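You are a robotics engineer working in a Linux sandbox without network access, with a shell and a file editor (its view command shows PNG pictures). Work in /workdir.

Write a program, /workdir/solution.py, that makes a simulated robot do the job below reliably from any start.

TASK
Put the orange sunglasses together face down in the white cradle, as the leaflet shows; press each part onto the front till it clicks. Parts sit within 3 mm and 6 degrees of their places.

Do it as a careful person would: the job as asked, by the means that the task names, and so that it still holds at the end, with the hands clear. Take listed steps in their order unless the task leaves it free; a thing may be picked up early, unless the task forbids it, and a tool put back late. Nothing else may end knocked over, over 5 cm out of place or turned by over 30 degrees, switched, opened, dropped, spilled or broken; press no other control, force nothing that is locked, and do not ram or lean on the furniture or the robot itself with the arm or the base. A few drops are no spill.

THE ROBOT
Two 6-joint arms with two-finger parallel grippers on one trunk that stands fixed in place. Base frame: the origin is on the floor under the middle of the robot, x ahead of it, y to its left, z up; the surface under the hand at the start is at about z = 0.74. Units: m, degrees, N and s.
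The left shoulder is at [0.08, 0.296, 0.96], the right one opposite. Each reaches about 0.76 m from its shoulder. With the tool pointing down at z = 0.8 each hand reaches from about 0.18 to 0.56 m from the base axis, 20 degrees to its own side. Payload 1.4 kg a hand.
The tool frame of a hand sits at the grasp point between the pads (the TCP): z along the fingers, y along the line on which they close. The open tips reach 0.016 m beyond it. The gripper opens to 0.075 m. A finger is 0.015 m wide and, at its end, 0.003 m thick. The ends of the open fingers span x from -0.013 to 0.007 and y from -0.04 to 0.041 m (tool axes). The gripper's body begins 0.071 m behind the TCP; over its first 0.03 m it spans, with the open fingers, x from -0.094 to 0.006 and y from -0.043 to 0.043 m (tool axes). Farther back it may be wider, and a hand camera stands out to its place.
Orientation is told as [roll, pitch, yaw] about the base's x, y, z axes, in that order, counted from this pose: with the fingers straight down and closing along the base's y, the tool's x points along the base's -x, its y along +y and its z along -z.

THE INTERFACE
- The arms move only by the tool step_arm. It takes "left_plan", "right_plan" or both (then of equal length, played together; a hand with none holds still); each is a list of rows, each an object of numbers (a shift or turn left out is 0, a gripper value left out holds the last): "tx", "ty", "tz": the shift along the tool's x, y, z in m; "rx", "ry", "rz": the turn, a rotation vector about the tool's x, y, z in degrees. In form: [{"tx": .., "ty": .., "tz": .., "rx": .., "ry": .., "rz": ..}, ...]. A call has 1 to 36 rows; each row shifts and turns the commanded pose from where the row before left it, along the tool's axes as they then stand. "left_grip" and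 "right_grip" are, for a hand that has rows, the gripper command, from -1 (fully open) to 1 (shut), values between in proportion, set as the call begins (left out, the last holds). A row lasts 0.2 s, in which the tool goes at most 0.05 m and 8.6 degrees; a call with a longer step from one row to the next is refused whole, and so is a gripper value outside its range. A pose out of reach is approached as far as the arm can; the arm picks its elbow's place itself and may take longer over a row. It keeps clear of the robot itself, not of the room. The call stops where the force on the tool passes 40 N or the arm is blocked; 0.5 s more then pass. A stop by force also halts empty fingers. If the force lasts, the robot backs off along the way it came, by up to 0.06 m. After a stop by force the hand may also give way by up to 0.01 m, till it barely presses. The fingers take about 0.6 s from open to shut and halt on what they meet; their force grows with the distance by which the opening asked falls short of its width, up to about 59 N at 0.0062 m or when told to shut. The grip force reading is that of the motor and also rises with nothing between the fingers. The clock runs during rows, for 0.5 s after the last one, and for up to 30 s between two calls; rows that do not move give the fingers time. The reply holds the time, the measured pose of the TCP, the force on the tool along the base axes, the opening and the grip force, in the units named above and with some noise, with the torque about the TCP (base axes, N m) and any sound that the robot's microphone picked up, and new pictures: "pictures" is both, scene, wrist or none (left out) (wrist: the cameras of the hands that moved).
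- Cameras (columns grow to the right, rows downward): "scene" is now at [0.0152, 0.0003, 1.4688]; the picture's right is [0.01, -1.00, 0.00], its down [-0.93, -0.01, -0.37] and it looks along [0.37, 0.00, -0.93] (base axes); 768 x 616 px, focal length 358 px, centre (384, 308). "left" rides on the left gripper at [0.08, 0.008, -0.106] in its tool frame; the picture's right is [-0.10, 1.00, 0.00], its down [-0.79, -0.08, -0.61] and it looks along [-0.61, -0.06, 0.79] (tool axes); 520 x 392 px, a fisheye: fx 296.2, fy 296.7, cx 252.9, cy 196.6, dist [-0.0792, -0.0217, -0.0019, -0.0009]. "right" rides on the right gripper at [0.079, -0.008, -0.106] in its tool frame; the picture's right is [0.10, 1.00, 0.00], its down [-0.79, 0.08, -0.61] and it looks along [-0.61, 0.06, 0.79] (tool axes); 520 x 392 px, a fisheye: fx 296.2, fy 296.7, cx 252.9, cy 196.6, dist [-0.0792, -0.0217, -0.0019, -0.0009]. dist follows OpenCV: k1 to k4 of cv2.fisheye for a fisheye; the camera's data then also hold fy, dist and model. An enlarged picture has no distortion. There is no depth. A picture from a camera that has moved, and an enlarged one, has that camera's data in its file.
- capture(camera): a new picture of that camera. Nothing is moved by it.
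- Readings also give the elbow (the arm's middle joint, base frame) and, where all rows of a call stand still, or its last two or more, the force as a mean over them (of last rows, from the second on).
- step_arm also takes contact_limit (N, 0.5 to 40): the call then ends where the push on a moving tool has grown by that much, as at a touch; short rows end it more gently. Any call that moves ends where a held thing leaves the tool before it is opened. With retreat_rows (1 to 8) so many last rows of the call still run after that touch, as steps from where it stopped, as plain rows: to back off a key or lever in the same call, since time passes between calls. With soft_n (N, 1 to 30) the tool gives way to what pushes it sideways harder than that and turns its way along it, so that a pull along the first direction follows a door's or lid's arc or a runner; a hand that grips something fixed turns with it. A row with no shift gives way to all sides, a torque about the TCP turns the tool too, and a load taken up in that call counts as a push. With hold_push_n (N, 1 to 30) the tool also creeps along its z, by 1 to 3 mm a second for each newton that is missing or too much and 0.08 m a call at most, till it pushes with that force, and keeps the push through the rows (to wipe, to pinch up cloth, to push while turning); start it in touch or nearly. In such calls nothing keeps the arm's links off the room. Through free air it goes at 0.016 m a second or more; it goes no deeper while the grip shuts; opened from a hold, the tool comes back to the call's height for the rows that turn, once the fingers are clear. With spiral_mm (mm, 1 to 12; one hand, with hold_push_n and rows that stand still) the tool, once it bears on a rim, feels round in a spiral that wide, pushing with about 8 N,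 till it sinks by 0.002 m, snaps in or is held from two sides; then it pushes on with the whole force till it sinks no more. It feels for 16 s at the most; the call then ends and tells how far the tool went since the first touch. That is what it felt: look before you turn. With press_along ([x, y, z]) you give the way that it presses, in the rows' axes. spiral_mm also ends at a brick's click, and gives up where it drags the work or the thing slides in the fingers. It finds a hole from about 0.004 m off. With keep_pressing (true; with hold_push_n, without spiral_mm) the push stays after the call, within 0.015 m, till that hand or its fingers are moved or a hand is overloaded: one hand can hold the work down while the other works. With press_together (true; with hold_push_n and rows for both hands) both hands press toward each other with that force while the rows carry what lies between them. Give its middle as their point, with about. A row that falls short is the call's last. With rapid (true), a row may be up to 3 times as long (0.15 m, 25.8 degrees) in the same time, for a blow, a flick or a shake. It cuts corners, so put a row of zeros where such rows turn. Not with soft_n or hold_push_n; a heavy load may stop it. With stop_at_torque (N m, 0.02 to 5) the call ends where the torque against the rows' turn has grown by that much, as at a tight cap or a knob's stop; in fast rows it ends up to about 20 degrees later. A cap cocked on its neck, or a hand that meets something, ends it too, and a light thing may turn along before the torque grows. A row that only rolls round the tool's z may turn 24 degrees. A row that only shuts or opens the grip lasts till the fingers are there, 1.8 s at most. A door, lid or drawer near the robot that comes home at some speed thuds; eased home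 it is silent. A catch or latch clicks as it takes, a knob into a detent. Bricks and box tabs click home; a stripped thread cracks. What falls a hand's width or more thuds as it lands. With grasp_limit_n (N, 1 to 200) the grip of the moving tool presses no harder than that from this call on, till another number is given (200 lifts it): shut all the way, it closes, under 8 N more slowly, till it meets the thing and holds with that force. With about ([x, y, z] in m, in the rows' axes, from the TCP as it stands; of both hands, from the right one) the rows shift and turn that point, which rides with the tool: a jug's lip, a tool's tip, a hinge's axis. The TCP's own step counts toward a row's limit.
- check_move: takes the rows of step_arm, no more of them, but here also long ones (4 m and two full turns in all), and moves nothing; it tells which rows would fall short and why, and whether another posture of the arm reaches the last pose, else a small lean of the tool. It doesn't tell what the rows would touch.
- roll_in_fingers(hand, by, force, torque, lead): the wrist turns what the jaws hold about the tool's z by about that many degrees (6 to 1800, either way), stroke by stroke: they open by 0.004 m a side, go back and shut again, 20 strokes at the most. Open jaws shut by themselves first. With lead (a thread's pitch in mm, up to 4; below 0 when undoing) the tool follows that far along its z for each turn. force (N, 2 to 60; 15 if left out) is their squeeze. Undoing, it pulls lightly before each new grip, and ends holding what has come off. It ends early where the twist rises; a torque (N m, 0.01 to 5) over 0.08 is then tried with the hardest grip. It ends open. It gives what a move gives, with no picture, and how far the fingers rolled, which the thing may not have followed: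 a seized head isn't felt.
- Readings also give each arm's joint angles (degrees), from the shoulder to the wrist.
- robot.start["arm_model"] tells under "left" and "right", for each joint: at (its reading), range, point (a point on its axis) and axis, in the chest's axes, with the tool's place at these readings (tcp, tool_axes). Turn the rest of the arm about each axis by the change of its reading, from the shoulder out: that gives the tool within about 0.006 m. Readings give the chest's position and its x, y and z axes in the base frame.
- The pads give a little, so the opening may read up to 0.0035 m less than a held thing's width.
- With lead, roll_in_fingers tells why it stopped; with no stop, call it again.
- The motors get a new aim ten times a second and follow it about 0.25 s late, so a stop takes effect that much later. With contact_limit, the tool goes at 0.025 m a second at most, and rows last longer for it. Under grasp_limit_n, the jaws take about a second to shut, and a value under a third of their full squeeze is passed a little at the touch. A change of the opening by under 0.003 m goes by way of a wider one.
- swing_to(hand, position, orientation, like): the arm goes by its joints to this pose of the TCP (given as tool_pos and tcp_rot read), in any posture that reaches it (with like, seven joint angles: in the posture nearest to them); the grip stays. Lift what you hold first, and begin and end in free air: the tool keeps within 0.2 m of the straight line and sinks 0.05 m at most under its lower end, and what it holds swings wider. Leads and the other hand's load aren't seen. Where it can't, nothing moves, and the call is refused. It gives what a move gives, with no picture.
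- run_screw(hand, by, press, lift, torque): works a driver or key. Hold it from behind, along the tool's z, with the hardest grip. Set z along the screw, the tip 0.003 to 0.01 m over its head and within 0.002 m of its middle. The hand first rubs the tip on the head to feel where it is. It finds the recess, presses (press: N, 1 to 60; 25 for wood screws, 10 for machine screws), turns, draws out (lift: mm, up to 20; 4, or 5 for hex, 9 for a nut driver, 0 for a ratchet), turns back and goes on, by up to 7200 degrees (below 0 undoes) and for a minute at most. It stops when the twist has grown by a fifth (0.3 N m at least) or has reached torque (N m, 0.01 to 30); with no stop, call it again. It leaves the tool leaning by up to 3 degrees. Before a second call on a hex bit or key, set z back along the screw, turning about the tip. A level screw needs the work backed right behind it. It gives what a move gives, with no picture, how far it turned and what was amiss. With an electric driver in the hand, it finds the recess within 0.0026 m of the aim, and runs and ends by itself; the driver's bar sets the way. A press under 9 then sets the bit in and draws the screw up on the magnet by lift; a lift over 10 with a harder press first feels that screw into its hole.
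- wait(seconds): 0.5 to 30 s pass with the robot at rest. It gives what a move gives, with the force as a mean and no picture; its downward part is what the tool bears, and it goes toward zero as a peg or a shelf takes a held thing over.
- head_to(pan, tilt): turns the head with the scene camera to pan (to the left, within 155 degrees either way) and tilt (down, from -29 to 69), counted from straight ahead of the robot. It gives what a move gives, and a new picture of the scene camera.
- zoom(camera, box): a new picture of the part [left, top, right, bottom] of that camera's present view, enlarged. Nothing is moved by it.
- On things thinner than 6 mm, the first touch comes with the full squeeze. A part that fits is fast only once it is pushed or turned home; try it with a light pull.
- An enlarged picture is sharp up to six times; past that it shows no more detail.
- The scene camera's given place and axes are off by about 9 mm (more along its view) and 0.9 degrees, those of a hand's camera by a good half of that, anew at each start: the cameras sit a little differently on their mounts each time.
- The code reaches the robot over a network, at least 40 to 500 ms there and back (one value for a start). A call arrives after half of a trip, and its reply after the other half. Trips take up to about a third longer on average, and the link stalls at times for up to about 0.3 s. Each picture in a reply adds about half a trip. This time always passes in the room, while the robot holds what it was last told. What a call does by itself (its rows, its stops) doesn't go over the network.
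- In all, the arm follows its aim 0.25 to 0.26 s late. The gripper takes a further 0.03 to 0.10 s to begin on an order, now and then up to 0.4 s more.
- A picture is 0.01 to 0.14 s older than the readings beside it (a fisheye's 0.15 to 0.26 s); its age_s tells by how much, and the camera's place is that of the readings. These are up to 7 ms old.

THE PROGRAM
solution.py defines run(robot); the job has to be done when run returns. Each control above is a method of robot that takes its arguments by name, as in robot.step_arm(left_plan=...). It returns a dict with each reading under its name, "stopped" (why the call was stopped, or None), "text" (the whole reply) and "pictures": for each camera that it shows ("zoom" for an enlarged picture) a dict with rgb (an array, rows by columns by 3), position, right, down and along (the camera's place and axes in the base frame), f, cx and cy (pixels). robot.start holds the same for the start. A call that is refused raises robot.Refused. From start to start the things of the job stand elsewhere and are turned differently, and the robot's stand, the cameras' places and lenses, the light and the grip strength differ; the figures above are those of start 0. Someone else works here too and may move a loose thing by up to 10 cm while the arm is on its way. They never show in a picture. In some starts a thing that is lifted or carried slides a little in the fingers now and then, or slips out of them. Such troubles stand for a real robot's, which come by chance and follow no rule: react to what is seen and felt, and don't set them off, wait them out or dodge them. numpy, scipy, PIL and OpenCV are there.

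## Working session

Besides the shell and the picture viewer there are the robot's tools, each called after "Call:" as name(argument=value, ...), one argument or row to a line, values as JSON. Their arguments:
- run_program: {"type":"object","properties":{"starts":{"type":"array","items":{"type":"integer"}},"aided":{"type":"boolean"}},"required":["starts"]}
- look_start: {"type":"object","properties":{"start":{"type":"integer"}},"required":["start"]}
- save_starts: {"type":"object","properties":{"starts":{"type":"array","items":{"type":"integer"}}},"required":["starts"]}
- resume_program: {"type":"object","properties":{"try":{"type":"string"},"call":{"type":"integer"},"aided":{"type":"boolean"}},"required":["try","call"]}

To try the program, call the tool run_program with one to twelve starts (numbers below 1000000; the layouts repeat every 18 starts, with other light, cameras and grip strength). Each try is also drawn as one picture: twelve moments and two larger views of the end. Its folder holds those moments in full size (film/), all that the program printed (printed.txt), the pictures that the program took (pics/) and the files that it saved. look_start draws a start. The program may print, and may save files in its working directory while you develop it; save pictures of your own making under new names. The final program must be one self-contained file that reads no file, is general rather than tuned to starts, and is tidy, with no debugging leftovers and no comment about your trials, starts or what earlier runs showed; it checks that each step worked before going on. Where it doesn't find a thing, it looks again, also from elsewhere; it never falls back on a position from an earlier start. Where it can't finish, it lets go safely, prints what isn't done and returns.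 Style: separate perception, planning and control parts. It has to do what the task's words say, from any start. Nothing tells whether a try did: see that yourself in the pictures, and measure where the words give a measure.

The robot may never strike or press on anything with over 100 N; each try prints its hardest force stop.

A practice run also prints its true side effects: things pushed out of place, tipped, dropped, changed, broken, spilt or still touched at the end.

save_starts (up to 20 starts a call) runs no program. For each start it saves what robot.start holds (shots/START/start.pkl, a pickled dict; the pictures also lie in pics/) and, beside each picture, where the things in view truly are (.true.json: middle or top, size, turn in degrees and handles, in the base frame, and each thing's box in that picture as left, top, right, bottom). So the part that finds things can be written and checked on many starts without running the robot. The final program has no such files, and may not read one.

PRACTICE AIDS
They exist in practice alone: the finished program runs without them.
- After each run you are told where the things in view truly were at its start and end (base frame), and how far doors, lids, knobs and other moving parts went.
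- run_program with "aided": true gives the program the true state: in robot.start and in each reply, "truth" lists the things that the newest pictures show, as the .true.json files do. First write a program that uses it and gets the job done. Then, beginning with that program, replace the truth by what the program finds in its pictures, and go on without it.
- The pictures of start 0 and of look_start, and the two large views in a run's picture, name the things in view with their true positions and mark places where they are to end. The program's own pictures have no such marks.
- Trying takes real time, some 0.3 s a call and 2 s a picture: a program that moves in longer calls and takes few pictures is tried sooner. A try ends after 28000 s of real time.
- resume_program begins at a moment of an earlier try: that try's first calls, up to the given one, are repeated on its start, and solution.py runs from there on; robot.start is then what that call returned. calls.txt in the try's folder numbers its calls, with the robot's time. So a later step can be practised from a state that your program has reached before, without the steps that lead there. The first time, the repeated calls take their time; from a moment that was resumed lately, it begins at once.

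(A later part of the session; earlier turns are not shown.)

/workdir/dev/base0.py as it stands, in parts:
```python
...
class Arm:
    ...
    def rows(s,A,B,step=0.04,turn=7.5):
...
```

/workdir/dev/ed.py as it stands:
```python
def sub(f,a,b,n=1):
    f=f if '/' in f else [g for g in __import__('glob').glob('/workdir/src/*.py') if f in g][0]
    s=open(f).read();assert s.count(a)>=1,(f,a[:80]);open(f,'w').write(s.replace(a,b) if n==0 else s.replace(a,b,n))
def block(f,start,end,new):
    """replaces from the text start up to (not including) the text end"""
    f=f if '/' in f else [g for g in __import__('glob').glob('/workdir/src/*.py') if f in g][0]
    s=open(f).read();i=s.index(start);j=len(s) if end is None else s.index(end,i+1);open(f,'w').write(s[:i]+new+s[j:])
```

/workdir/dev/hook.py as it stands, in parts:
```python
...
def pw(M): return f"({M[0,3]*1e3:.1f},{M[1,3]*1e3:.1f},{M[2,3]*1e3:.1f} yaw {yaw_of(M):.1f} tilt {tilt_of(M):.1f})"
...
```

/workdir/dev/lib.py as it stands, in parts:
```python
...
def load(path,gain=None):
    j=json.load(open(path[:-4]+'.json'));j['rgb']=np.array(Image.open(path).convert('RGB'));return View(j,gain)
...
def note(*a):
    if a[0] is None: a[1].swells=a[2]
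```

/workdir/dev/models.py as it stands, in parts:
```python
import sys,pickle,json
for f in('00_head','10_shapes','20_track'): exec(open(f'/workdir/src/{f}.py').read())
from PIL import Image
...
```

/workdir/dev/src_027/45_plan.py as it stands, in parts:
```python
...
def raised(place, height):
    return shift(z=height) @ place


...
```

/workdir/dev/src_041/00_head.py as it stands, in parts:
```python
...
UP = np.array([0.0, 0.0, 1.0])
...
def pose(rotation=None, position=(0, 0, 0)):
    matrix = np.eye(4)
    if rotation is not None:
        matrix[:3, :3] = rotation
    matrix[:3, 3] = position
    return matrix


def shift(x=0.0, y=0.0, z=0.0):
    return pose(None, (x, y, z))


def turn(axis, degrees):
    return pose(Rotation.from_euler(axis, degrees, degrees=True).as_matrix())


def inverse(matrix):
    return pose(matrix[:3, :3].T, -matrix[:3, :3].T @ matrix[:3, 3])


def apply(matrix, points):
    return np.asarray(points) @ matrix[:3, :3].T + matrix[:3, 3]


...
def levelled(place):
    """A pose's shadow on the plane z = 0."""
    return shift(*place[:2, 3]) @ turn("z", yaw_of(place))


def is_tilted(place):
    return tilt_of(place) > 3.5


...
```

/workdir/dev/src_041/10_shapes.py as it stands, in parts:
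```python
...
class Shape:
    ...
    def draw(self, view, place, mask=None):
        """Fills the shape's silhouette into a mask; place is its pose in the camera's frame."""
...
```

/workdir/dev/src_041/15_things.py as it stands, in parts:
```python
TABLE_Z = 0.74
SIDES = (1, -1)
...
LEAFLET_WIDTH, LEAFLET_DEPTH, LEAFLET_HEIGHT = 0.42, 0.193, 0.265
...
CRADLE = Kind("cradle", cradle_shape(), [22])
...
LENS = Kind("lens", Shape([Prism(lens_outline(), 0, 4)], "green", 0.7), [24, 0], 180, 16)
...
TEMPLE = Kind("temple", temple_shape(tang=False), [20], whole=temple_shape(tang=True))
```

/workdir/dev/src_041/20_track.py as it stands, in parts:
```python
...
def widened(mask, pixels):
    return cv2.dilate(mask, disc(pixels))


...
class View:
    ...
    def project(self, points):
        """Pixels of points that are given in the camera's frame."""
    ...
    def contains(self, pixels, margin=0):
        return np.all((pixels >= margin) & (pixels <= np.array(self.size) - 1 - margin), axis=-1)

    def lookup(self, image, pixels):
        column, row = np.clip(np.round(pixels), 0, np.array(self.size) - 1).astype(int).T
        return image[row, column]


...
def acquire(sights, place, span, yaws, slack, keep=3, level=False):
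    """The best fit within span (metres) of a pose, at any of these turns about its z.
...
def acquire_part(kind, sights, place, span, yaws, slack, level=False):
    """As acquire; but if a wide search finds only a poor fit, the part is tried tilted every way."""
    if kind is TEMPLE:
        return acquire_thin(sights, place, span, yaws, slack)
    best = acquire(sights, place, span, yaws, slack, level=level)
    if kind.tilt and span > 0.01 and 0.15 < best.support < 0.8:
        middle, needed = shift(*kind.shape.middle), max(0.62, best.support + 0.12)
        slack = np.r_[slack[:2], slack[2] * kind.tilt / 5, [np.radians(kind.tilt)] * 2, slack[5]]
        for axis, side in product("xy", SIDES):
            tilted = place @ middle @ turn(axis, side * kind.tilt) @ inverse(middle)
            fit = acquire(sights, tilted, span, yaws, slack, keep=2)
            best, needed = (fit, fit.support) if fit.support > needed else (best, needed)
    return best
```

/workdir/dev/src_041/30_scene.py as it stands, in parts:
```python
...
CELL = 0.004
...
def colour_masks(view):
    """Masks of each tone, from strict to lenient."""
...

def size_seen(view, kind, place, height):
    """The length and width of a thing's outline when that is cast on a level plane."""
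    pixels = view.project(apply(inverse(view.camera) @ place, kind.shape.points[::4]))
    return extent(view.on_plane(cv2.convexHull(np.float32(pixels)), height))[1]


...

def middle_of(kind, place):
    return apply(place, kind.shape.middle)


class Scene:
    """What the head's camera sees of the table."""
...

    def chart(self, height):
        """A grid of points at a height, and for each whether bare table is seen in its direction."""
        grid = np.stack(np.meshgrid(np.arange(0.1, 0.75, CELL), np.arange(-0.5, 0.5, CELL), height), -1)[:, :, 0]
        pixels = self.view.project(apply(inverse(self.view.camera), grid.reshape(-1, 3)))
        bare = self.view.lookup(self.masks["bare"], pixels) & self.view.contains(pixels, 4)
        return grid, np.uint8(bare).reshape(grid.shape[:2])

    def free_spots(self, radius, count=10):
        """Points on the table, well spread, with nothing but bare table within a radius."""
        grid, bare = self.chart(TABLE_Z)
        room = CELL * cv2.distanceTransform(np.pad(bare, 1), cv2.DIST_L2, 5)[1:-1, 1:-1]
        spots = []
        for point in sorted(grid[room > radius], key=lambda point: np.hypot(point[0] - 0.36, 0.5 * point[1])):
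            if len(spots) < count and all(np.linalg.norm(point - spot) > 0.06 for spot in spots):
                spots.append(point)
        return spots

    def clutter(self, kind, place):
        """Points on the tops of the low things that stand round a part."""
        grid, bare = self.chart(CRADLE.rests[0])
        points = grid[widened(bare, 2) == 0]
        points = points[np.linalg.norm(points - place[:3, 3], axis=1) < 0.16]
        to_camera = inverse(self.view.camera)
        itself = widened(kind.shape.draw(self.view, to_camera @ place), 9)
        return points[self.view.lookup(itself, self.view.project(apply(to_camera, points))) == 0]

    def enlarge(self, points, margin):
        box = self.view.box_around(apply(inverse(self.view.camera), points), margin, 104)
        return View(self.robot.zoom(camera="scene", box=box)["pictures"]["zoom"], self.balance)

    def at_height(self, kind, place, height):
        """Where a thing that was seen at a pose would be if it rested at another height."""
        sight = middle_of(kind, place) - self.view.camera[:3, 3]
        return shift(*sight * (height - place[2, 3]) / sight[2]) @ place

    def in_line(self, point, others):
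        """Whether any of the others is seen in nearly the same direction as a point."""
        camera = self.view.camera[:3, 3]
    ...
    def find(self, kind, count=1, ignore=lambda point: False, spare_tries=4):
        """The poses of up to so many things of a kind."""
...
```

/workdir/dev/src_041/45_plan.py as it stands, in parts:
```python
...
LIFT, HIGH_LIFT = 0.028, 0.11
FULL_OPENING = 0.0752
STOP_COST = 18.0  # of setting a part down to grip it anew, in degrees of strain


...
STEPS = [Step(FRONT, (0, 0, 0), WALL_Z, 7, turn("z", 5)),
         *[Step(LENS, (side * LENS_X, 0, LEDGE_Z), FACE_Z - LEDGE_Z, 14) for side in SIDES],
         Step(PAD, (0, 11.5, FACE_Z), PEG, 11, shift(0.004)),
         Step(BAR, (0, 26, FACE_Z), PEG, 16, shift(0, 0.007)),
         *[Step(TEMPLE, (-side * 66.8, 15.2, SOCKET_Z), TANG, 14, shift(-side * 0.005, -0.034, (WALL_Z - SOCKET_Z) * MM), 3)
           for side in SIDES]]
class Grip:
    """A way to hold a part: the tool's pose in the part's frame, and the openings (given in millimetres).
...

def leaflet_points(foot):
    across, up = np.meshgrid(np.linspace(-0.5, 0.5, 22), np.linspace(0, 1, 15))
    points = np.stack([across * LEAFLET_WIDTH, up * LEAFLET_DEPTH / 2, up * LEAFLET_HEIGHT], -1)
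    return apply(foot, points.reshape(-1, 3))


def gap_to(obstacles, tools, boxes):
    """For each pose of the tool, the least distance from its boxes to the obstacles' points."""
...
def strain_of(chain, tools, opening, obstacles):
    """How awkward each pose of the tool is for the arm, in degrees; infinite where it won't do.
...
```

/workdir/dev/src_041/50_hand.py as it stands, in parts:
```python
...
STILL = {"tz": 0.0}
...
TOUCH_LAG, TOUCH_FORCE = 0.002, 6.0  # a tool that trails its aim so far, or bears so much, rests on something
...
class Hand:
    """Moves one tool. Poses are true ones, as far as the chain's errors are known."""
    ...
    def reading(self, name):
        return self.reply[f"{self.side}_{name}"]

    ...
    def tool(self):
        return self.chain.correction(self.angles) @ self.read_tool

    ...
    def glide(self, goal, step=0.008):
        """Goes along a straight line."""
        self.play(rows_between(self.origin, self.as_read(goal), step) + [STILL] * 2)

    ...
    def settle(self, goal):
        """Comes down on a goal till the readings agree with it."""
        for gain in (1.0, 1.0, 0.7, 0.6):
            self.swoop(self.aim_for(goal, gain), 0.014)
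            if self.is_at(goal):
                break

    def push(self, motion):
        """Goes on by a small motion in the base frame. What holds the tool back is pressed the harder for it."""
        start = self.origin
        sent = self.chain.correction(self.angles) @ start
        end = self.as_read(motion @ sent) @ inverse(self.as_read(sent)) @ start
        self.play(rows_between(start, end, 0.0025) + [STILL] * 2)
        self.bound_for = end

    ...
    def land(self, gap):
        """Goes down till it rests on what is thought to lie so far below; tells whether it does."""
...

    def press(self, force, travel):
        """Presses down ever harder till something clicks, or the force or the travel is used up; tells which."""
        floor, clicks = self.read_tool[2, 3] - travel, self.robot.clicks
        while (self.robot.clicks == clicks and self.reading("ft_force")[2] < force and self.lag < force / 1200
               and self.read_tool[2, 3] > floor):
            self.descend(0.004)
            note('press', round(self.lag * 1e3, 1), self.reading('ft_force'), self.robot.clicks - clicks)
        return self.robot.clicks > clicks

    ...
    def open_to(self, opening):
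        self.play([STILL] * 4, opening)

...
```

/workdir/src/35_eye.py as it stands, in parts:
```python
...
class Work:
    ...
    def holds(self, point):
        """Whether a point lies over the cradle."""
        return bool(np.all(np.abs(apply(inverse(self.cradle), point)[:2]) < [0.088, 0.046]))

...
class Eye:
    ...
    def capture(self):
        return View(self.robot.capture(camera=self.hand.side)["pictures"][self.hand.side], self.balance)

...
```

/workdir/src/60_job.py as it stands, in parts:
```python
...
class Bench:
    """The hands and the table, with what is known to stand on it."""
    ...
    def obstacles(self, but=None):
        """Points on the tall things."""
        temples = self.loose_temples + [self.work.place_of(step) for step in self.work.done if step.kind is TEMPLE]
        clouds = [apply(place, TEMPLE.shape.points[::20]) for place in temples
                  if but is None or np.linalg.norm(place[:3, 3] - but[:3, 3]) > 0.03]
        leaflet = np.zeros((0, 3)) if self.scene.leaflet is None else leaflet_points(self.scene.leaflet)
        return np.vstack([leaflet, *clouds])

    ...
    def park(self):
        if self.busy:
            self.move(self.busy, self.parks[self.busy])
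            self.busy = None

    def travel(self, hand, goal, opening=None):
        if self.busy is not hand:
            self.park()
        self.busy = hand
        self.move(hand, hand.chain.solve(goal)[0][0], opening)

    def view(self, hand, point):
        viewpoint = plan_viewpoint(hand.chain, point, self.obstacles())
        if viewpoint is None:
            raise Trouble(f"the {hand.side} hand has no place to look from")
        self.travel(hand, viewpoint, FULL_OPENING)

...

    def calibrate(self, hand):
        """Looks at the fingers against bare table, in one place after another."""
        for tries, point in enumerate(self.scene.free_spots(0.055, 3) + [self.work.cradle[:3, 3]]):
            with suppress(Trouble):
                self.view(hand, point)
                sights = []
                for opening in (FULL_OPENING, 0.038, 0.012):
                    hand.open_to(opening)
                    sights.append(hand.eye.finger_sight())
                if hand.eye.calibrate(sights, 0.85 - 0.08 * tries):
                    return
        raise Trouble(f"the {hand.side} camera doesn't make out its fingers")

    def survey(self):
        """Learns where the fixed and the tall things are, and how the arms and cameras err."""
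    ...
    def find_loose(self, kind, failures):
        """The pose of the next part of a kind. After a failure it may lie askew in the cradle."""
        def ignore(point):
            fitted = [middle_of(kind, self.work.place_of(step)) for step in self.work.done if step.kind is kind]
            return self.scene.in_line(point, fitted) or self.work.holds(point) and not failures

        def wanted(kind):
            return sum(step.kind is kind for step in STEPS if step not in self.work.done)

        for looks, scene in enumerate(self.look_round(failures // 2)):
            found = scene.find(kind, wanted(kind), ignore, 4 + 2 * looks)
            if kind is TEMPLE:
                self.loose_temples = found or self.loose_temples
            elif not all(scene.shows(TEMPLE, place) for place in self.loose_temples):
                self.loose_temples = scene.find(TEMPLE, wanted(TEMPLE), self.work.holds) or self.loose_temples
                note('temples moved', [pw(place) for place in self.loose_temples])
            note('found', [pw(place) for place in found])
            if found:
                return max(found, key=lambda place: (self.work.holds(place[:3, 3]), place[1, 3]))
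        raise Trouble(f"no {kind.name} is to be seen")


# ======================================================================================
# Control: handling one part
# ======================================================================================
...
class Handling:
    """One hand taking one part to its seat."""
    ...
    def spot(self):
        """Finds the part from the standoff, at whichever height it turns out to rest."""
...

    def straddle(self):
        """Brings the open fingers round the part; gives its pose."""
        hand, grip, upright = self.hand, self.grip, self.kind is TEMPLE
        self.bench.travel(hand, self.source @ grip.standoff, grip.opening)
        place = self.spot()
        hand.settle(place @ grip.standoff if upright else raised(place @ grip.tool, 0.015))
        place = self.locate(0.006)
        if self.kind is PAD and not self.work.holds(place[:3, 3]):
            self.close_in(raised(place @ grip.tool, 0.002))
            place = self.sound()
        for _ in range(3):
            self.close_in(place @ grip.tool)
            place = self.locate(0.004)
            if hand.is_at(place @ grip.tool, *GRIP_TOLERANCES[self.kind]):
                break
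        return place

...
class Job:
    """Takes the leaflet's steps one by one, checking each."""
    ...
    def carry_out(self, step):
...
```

```bash
cd /workdir && cp -r src dev/src_042 && cat dev/ed.py && cat > /tmp/e1.py <<'E'
exec(open('/workdir/dev/ed.py').read())
# tilted fits that run far along the line of sight are false
sub('20_track', """            fit = acquire(sights, tilted, span, yaws, slack, keep=2)
            best, needed = (fit, fit.support) if fit.support > needed else (best, needed)
""", """            fit = acquire(sights, tilted, span, yaws, slack, keep=2)
            if fit.support > needed and np.linalg.norm((fit.place - place)[:3, 3]) < span + 0.035:
                best, needed = fit, fit.support
""")
block('30_scene', "    def chart(self, height):", "    def enlarge(self, points, margin):", '''    def chart(self, height):
        """A grid of points at a height, and for each whether bare table is seen in its direction."""
        grid = np.stack(np.meshgrid(np.arange(0.1, 0.75, CELL), np.arange(-0.5, 0.5, CELL), height), -1)[:, :, 0]
        pixels = self.view.project(apply(inverse(self.view.camera), grid.reshape(-1, 3)))
        bare = self.view.lookup(self.masks["bare"], pixels) & self.view.contains(pixels, 4)
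        return grid, np.uint8(bare).reshape(grid.shape[:2])

    def behind(self, kind, place, points, margin):
        """For each point, whether it is seen within so many pixels of a part."""
        to_camera = inverse(self.view.camera)
        itself = widened(kind.shape.draw(self.view, to_camera @ place), margin)
        return self.view.lookup(itself, self.view.project(apply(to_camera, points))) > 0

    def free_spots(self, radius, count=10):
        """Points on the table, well spread, with nothing but bare table within a radius."""
        grid, bare = self.chart(TABLE_Z)
        spots = []
        for point in sorted(grid[room_in(bare) > radius], key=lambda point: np.hypot(point[0] - 0.36, 0.5 * point[1])):
            if len(spots) < count and all(np.linalg.norm(point - spot) > 0.06 for spot in spots):
                spots.append(point)
        return spots

    def clutter(self, kind, place):
        """Points on the tops of the low things that stand round a part."""
        grid, bare = self.chart(CRADLE.rests[0])
        points = grid[widened(bare, 2) == 0]
        points = points[np.linalg.norm(points - place[:3, 3], axis=1) < 0.16]
        return points[~self.behind(kind, place, points, 9)]

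    def room_round(self, kind, place, moves):
        """How far the bare table would reach round a part after each of these moves."""
        grid, bare = self.chart(TABLE_Z)
        room = room_in(bare | self.behind(kind, place, grid.reshape(-1, 3), 6).reshape(bare.shape))
        cells = np.round((middle_of(kind, place) + moves - grid[0, 0]) / CELL).astype(int)
        return room[np.clip(cells[..., 1], 0, room.shape[0] - 1), np.clip(cells[..., 0], 0, room.shape[1] - 1)]

''')
sub('30_scene', '''def middle_of(kind, place):''', '''def room_in(bare):
    """For each cell of a chart, how far the nearest one is that isn't bare."""
    return CELL * cv2.distanceTransform(np.pad(bare, 1), cv2.DIST_L2, 5)[1:-1, 1:-1]


def middle_of(kind, place):''')
s=open('/workdir/src/30_scene.py').read()
s=s.rstrip('\n')+'''


class Overview(Scene):
    """What the camera of a raised hand sees of the table."""

    def __init__(self, eye, leaflet):
        super().__init__(eye.robot)
        self.eye, self.leaflet = eye, leaflet
        self.view = self.placed(eye.capture())
        self.masks = colour_masks(self.view)
        if leaflet is not None:
            pixels = self.view.project(apply(inverse(eye.camera), leaflet_points(leaflet)))
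            self.leaflet_outline = cv2.convexHull(np.float32(pixels))

    def placed(self, view):
        view.camera = self.eye.camera
        return view

    def enlarge(self, points, margin):
        return self.placed(self.eye.enlarge(points, margin))
'''
lp='''def leaflet_points(foot):
    across, up = np.meshgrid(np.linspace(-0.5, 0.5, 22), np.linspace(0, 1, 15))
    points = np.stack([across * LEAFLET_WIDTH, up * LEAFLET_DEPTH / 2, up * LEAFLET_HEIGHT], -1)
    return apply(foot, points.reshape(-1, 3))


'''
s=s.replace('def size_seen(',lp+'def size_seen(')
open('/workdir/src/30_scene.py','w').write(s)
sub('45_plan',lp,'')
s=open('/workdir/src/45_plan.py').read().rstrip('\n')+'''


def plan_drag(scene, chain, seen, place, grip, obstacles):
    """The move that best draws a lens from among other things onto open table, or None if it needs or has none.

    The head has seen it at one pose, and the hand has found it at another.
    """
    if not is_tilted(place) and scene.room_round(LENS, seen, np.zeros(3)) > ELBOW_ROOM:
        return None
    headings, lengths = np.radians(np.arange(0, 360, 15)), np.arange(0.02, 0.13, 0.01)
    ways = np.c_[np.cos(headings), np.sin(headings), 0 * headings]
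    moves = ways[:, None] * lengths[:, None]
    rooms = scene.room_round(LENS, seen, moves)
    flat = raised(levelled(place), TABLE_Z)
    tools = np.array([shift(*move) @ flat @ grip.tool for move in moves.reshape(-1, 3)])
    strains = strain_of(chain, np.stack([tools, raised(tools, LIFT)]), grip.opening, obstacles).max(0)
    costs = (np.cumsum(np.maximum(0, 0.03 - rooms), 1) + 3 * np.maximum(0, ELBOW_ROOM + 0.01 - rooms) + 0.15 * lengths
             - 0.08 * (ways @ place[:3, 2])[:, None] + 0.0005 * strains.reshape(rooms.shape))
    return moves.reshape(-1, 3)[np.argmin(costs)] if np.isfinite(costs.min()) else None
'''
open('/workdir/src/45_plan.py','w').write(s)
sub('45_plan','FULL_OPENING = 0.0752\n','FULL_OPENING = 0.0752\nELBOW_ROOM = 0.046  # round the middle of a lens on the table, for the fingers\n')
sub('50_hand','''    def press(self, force, travel):''','''    def drag(self, move):
        """Draws the fingertips, and what they rest on, along the table."""
        count = int(np.linalg.norm(move) / 0.012) + 1
        for _ in range(count):
            self.push(shift(*move / count - UP * np.clip(0.003 - self.lag, -0.01, 0.002)))
            note('drag', round(self.lag * 1e3, 1), self.reading('ft_force'))
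            if self.lag < TOUCH_LAG / 2:
                self.land(-0.001)

    def press(self, force, travel):''')
sub('60_job','''    def calibrate(self, hand):
        """Looks at the fingers''','''    def look_from_above(self):
        """Looks at the table with the raised hands, as a thing may be hidden from the head or glare at it."""
        for (hand, side), ahead in product(zip(self.hands, SIDES), (0.28, 0.45)):
            with suppress(Trouble):
                self.view(hand, np.array([ahead, side * 0.08, TABLE_Z + 0.18]))
                yield Overview(hand.eye, self.scene.leaflet)

    def calibrate(self, hand):
        """Looks at the fingers''')
sub('60_job','''                return max(found, key=lambda place: (self.work.holds(place[:3, 3]), place[1, 3]))
''','''                return max(found, key=lambda place: (self.work.holds(place[:3, 3]), place[1, 3]))
        for overview in self.look_from_above():
            for place in overview.find(kind, 1, ignore):
                note('found above', pw(place))
                return place
''')
sub('60_job','''    def straddle(self):
        """Brings the open fingers round the part; gives its pose."""
        hand, grip, upright = self.hand, self.grip, self.kind is TEMPLE
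        self.bench.travel(hand, self.source @ grip.standoff, grip.opening)
        place = self.spot()
''','''    def draw_clear(self, seen, place):
        """Slides a fallen lens away from what it lies against or on; gives its pose."""
        hand, grip, bench = self.hand, self.grip, self.bench
        if self.work.holds(place[:3, 3]) or not is_tilted(place) and place[2, 3] > LENS.rests[0] - 0.006:
            return place
        move = plan_drag(bench.scene, hand.chain, seen, place, grip, bench.obstacles())
        note('clear', None if move is None else np.round(move * 1e3))
        if move is None:
            return place
        touch = raised(levelled(place), place[2, 3]) @ Grip(grip.heading, max(grip.lean, 0), -5, 4).tool
        hand.open_to(0.006)
        hand.settle(raised(touch, 0.01))
        if hand.land(hand.tool[2, 3] - touch[2, 3]):
            hand.drag(move)
        hand.glide(raised(hand.tool, LIFT))
        self.source = shift(*move) @ raised(levelled(place), TABLE_Z)
        bench.travel(hand, self.source @ grip.standoff, grip.opening)
        return self.spot()

    def straddle(self):
        """Brings the open fingers round the part; gives its pose."""
        hand, grip, upright = self.hand, self.grip, self.kind is TEMPLE
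        self.bench.travel(hand, self.source @ grip.standoff, grip.opening)
        place = self.draw_clear(self.source, self.spot()) if self.kind is LENS else self.spot()
''')
E
python3 /tmp/e1.py && cat build.sh && ./build.sh && cat src/40_chain.py | head -60
```

```text
def sub(f,a,b,n=1):
    f=f if '/' in f else [g for g in __import__('glob').glob('/workdir/src/*.py') if f in g][0]
    s=open(f).read();assert s.count(a)>=1,(f,a[:80]);open(f,'w').write(s.replace(a,b) if n==0 else s.replace(a,b,n))
def block(f,start,end,new):
    """replaces from the text start up to (not including) the text end"""
    f=f if '/' in f else [g for g in __import__('glob').glob('/workdir/src/*.py') if f in g][0]
    s=open(f).read();i=s.index(start);j=len(s) if end is None else s.index(end,i+1);open(f,'w').write(s[:i]+new+s[j:])
#!/bin/bash
# usage: build.sh [experiment.py] | build.sh final
cd /workdir
if [ "$1" = final ]; then cat src/*.py > solution.py
elif [ -n "$1" ]; then cat src/[0-8]*.py "$1" dev/hook.py > solution.py
else cat src/*.py dev/hook.py > solution.py; fi
python3 -m py_compile solution.py && wc -l solution.py
2348 solution.py

# ======================================================================================
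# Planning: the arm's kinematics
# ======================================================================================

JOINTS = [0, 1, 3, 4, 5, 6]  # the third of the seven readings is a dummy
JOINT_MARGIN, LEAST_ELBOW_BEND, EASY_ELBOW_BEND = 3.0, 22.0, 58.0
FARTHEST = 0.76
FIRST_DOUBT = np.diag(np.r_[np.radians([1, 1, 1.5, 3, 3, 3]), 0.015, 0.015] ** 2)


class Chain:
    """Forward and inverse kinematics of one arm, for many postures at a time.

    Its errors are what the hand camera has shown so far: an offset of each joint (radians)
    and a level shift between the arm and the scene camera (metres).
    """

    def __init__(self, start, side):
        model = start["arm_model"][side]
        chest = pose(np.array(start["chest axes"]).T, start["chest position"])
        self.zero = np.array(model["at"])[JOINTS]
        self.limits = np.array(model["range"])[JOINTS].T + [[JOINT_MARGIN], [-JOINT_MARGIN]]
        self.limits[0, 2] = LEAST_ELBOW_BEND
        self.points = apply(chest, np.array(model["point"])[JOINTS])
        self.axes = unit(np.array(model["axis"])[JOINTS] @ chest[:3, :3].T)
        tool = chest @ pose(np.array(model["tool_axes"]).T, model["tcp"])
        self.tool = pose(Rotation.from_matrix(tool[:3, :3]).as_matrix(), tool[:3, 3])
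        self.errors = np.zeros(8)
        self.doubt = FIRST_DOUBT

    def forward(self, angles, as_read=False):
        """Tool poses, and their twists per radian of each joint, for rows of joint angles."""
        angles = np.atleast_2d(angles)
        errors = self.errors * (not as_read)
        link = np.tile(shift(*errors[6:]), (len(angles), 1, 1))
        axes, points = [], []
        for axis, point, change in zip(self.axes, self.points, (np.radians(angles - self.zero) + errors[:6]).T):
            axes.append(link[:, :3, :3] @ axis)
            points.append(link[:, :3, :3] @ point + link[:, :3, 3])
            joint = np.tile(np.eye(4), (len(angles), 1, 1))
            joint[:, :3, :3] = Rotation.from_rotvec(change[:, None] * axis).as_matrix()
            joint[:, :3, 3] = point - joint[:, :3, :3] @ point
            link = link @ joint
        tools = link @ self.tool
        axes, points = np.stack(axes, 1), np.stack(points, 1)
        jacobians = np.concatenate([np.cross(axes, tools[:, None, :3, 3] - points), axes], 2)
        return tools, jacobians.transpose(0, 2, 1)

    def solve(self, goals):
        """Joint angles for tool poses, and whether each pose is reached."""
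        goals = np.reshape(goals, (-1, 4, 4))
        outward = goals[:, :2, 3] - self.points[0, :2]
        bearing = np.degrees(np.arctan2(outward[:, 1], outward[:, 0]))
        heading = np.degrees(np.arctan2(-goals[:, 0, 1], goals[:, 1, 1]))
        angles = np.tile([0.0, 35, 95, 45, 90, 0], (len(goals), 1))
        angles[:, [0, 5]] = np.c_[bearing, wrap(bearing - heading)] * self.axes[0, 2]
        angles, reached = np.clip(angles, *self.limits), np.zeros(len(goals), bool)
        active = np.flatnonzero(np.linalg.norm(outward, axis=1) < FARTHEST)
        for _ in range(30):
```

```bash
cd /workdir && python3 - <<'E'
exec(open('/workdir/dev/ed.py').read())
sub('60_job','if self.work.holds(place[:3, 3]) or not is_tilted(place) and place[2, 3] > LENS.rests[0] - 0.006:','if place[2, 3] > LENS.rests[0] - 0.006:')
E
cat > dev/x_lens.py <<'E'

# ---- experiment: lenses are let fall again and again on the way from their posts
DROPS = {"right lens": 4, "left lens": 2}
POSTS = {}
_rng = np.random.default_rng()
_play, _insert = Hand.play, Handling.insert
STREAK = [0]
def _i(self):
    h = self.hand; h.drop_at = None; STREAK[0] = 0
    if DROPS.get(self.step.name, 0) > 0:
        DROPS[self.step.name] -= 1
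        post = POSTS.setdefault(self.step.name, self.source)
        mode = _rng.choice(3, p=[0.25, 0.6, 0.15])
        for flip in (0, 180):
            goal = raised(post @ turn('z', flip) @ inverse(h.load.place), _rng.uniform(0.006, 0.028) if mode == 0 else LIFT)
            if strain_of(h.chain, goal[None], 0.05, self.bench.obstacles())[0] < 50:
                self.bench.travel(h, raised(goal, 0.02)); h.glide(goal)
                break
        h.calls = 0
        h.drop_at = [(0, 0.0), (0, _rng.uniform(0.1, 1.0)), (1, _rng.uniform(0.3, 1.0))][mode]
    _insert(self)
Handling.insert = _i
def _p(self, rows, opening=None, **o):
    if self.load and getattr(self, 'drop_at', None):
        call, part = self.drop_at
        self.calls += 1
        if self.calls > call:
            self.drop_at = None
            if part: _play(self, rows[:max(2, int(part * (len(rows) - 2)))], opening, **o)
            note('DROP', self.load.kind.name, call, round(part, 2), pw(self.tool @ self.load.place))
            _play(self, [STILL] * 2, self.load.width + 0.005)
            try: _play(self, [STILL] * 6, 0.0)
            finally:
                for t in self.robot.capture(camera='scene').get('truth', []):
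                    if t['name'] in ('sun lens',): note('  lies', t['name'], t['centre'], t['yaw'], t['tilt'])
            return
    _play(self, rows, opening, **o)
Hand.play = _p
MOST_FAILURES = 14
_find, _sfind = Bench.find_loose, Scene.find
BLIND = [False]
def _sf(self, kind, *a):
    return [] if BLIND[0] and type(self) is Scene and kind is not TEMPLE else _sfind(self, kind, *a)
Scene.find = _sf
def _f(self, kind, failures):
    STREAK[0] += 1
    if STREAK[0] > 5: raise KeyError
    BLIND[0] = _rng.random() < 0.2
    if BLIND[0]: note('BLIND')
    try: return _find(self, kind, failures // 2)  if failures > 1 else _find(self, kind, failures)
    finally: BLIND[0] = False
Bench.find_loose = _f
def _do(self):
    bench = self.bench
    bench.survey()
    try:
        for step in STEPS[:3]:
            self.carry_out(step)
            bench.work.done.append(step)
    except KeyError: note('GAVE UP', step.name)
    bench.park()
Job.do = _do
E
./build.sh dev/x_lens.py
```

```text
2410 solution.py
```

Call:
run_program(
  starts=[2017,2018,2019],
  aided=true,
)

```text
start 2017: the program ran to its end; ended at 817 s after 359 calls; force stops 0; side effects: none; picture: runs/043_start2017/film.png
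truly, at the start (base frame, m): frame front middle [0.438, 0.137, 0.771], turned -70.0 degrees; sun lens middle [0.232, 0.176, 0.766], turned -97.0 degrees; sun lens middle [0.222, 0.087, 0.766], turned -97.0 degrees; nose pad middle [0.359, -0.325, 0.746], turned 134.0 degrees; brow bar middle [0.248, -0.066, 0.746], turned -55.0 degrees; temple arm middle [0.453, -0.164, 0.82], turned -82.0 degrees; temple arm middle [0.461, -0.224, 0.82], turned -82.0 degrees; lens holder middle [0.227, 0.132, 0.752], turned -97.0 degrees; frame rest middle [0.435, 0.136, 0.752], turned -70.0 degrees; leaflet middle [0.671, -0.031, 0.873], turned -85.0 degrees; temple holder middle [0.466, -0.193, 0.75], turned -82.0 degrees
truly, at the end (base frame, m): frame front middle [0.36, -0.051, 0.769], turned -90.0 degrees; sun lens middle [0.358, -0.085, 0.767], turned 89.0 degrees; sun lens middle [0.357, -0.016, 0.767], turned -89.0 degrees; nose pad middle [0.359, -0.325, 0.746], turned 134.0 degrees; brow bar middle [0.248, -0.066, 0.746], turned -55.0 degrees; temple arm middle [0.453, -0.164, 0.82], turned -82.0 degrees; temple arm middle [0.461, -0.224, 0.82], turned -82.0 degrees; head block middle [0.317, 0.7, 0.766], turned -90.0 degrees; temple bar middle [0.385, 0.68, 0.748], turned -90.0 degrees; temple bar middle [0.439, 0.68, 0.748], turned -90.0 degrees; temple bar middle [0.493, 0.68, 0.748], turned -90.0 degrees; lens holder middle [0.227, 0.132, 0.752], turned -97.0 degrees; temple holder middle [0.466, -0.193, 0.75], turned -82.0 degrees

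start 2018: the program ran to its end; ended at 970 s after 434 calls; force stops 0; side effects: none; picture: runs/043_start2018/film.png
truly, at the start (base frame, m): frame front middle [0.532, 0.232, 0.771], turned -104.0 degrees; sun lens middle [0.298, 0.231, 0.766], turned -73.0 degrees; sun lens middle [0.324, 0.145, 0.766], turned -73.0 degrees; nose pad middle [0.314, -0.27, 0.746], turned -41.0 degrees; brow bar middle [0.466, -0.303, 0.746], turned -3.0 degrees; temple arm middle [0.536, -0.155, 0.82], turned -97.0 degrees; temple arm middle [0.529, -0.214, 0.82], turned -97.0 degrees; lens holder middle [0.311, 0.188, 0.752], turned -73.0 degrees; frame rest middle [0.529, 0.233, 0.752], turned -104.0 degrees; leaflet middle [0.731, 0.064, 0.873], turned -84.0 degrees
truly, at the end (base frame, m): frame front middle [0.46, 0.001, 0.769], turned -90.0 degrees; sun lens middle [0.457, -0.034, 0.767], turned -89.0 degrees; sun lens middle [0.457, 0.035, 0.767], turned -89.0 degrees; nose pad middle [0.314, -0.27, 0.746], turned -41.0 degrees; brow bar middle [0.466, -0.303, 0.746], turned -3.0 degrees; temple arm middle [0.536, -0.155, 0.82], turned -97.0 degrees; temple arm middle [0.529, -0.214, 0.82], turned -97.0 degrees; lens holder middle [0.311, 0.188, 0.752], turned -73.0 degrees; temple bar middle [0.485, 0.73, 0.748], turned -90.0 degrees; tier beam middle [0.362, 0.829, 0.752], turned -90.0 degrees; temple bar middle [0.539, 0.73, 0.748], turned -90.0 degrees

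start 2019: the program ran to its end; ended at 1037 s after 407 calls; force stops 0; side effects: none; picture: runs/043_start2019/film.png
truly, at the start (base frame, m): frame front middle [0.532, 0.377, 0.771], turned -62.0 degrees; sun lens middle [0.375, 0.278, 0.766], turned -107.0 degrees; sun lens middle [0.349, 0.192, 0.766], turned -107.0 degrees; nose pad middle [0.554, 0.219, 0.746], turned 28.0 degrees; brow bar middle [0.349, -0.092, 0.746], turned 49.0 degrees; temple arm middle [0.437, -0.075, 0.82], turned -59.0 degrees; temple arm middle [0.469, -0.126, 0.82], turned -59.0 degrees; lens holder middle [0.362, 0.235, 0.752], turned -107.0 degrees; frame rest middle [0.529, 0.376, 0.752], turned -62.0 degrees; temple holder middle [0.461, -0.096, 0.75], turned -59.0 degrees
truly, at the end (base frame, m): frame front middle [0.46, 0.1, 0.769], turned -90.0 degrees; sun lens middle [0.457, 0.065, 0.767], turned 90.0 degrees; sun lens middle [0.457, 0.134, 0.767], turned -90.0 degrees; nose pad middle [0.554, 0.219, 0.746], turned 28.0 degrees; brow bar middle [0.349, -0.092, 0.746], turned 49.0 degrees; temple arm middle [0.437, -0.075, 0.82], turned -59.0 degrees; temple arm middle [0.469, -0.126, 0.82], turned -59.0 degrees; lens holder middle [0.411, 0.268, 0.752], turned -107.0 degrees; frame rest middle [0.529, 0.376, 0.752], turned -62.0 degrees
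```

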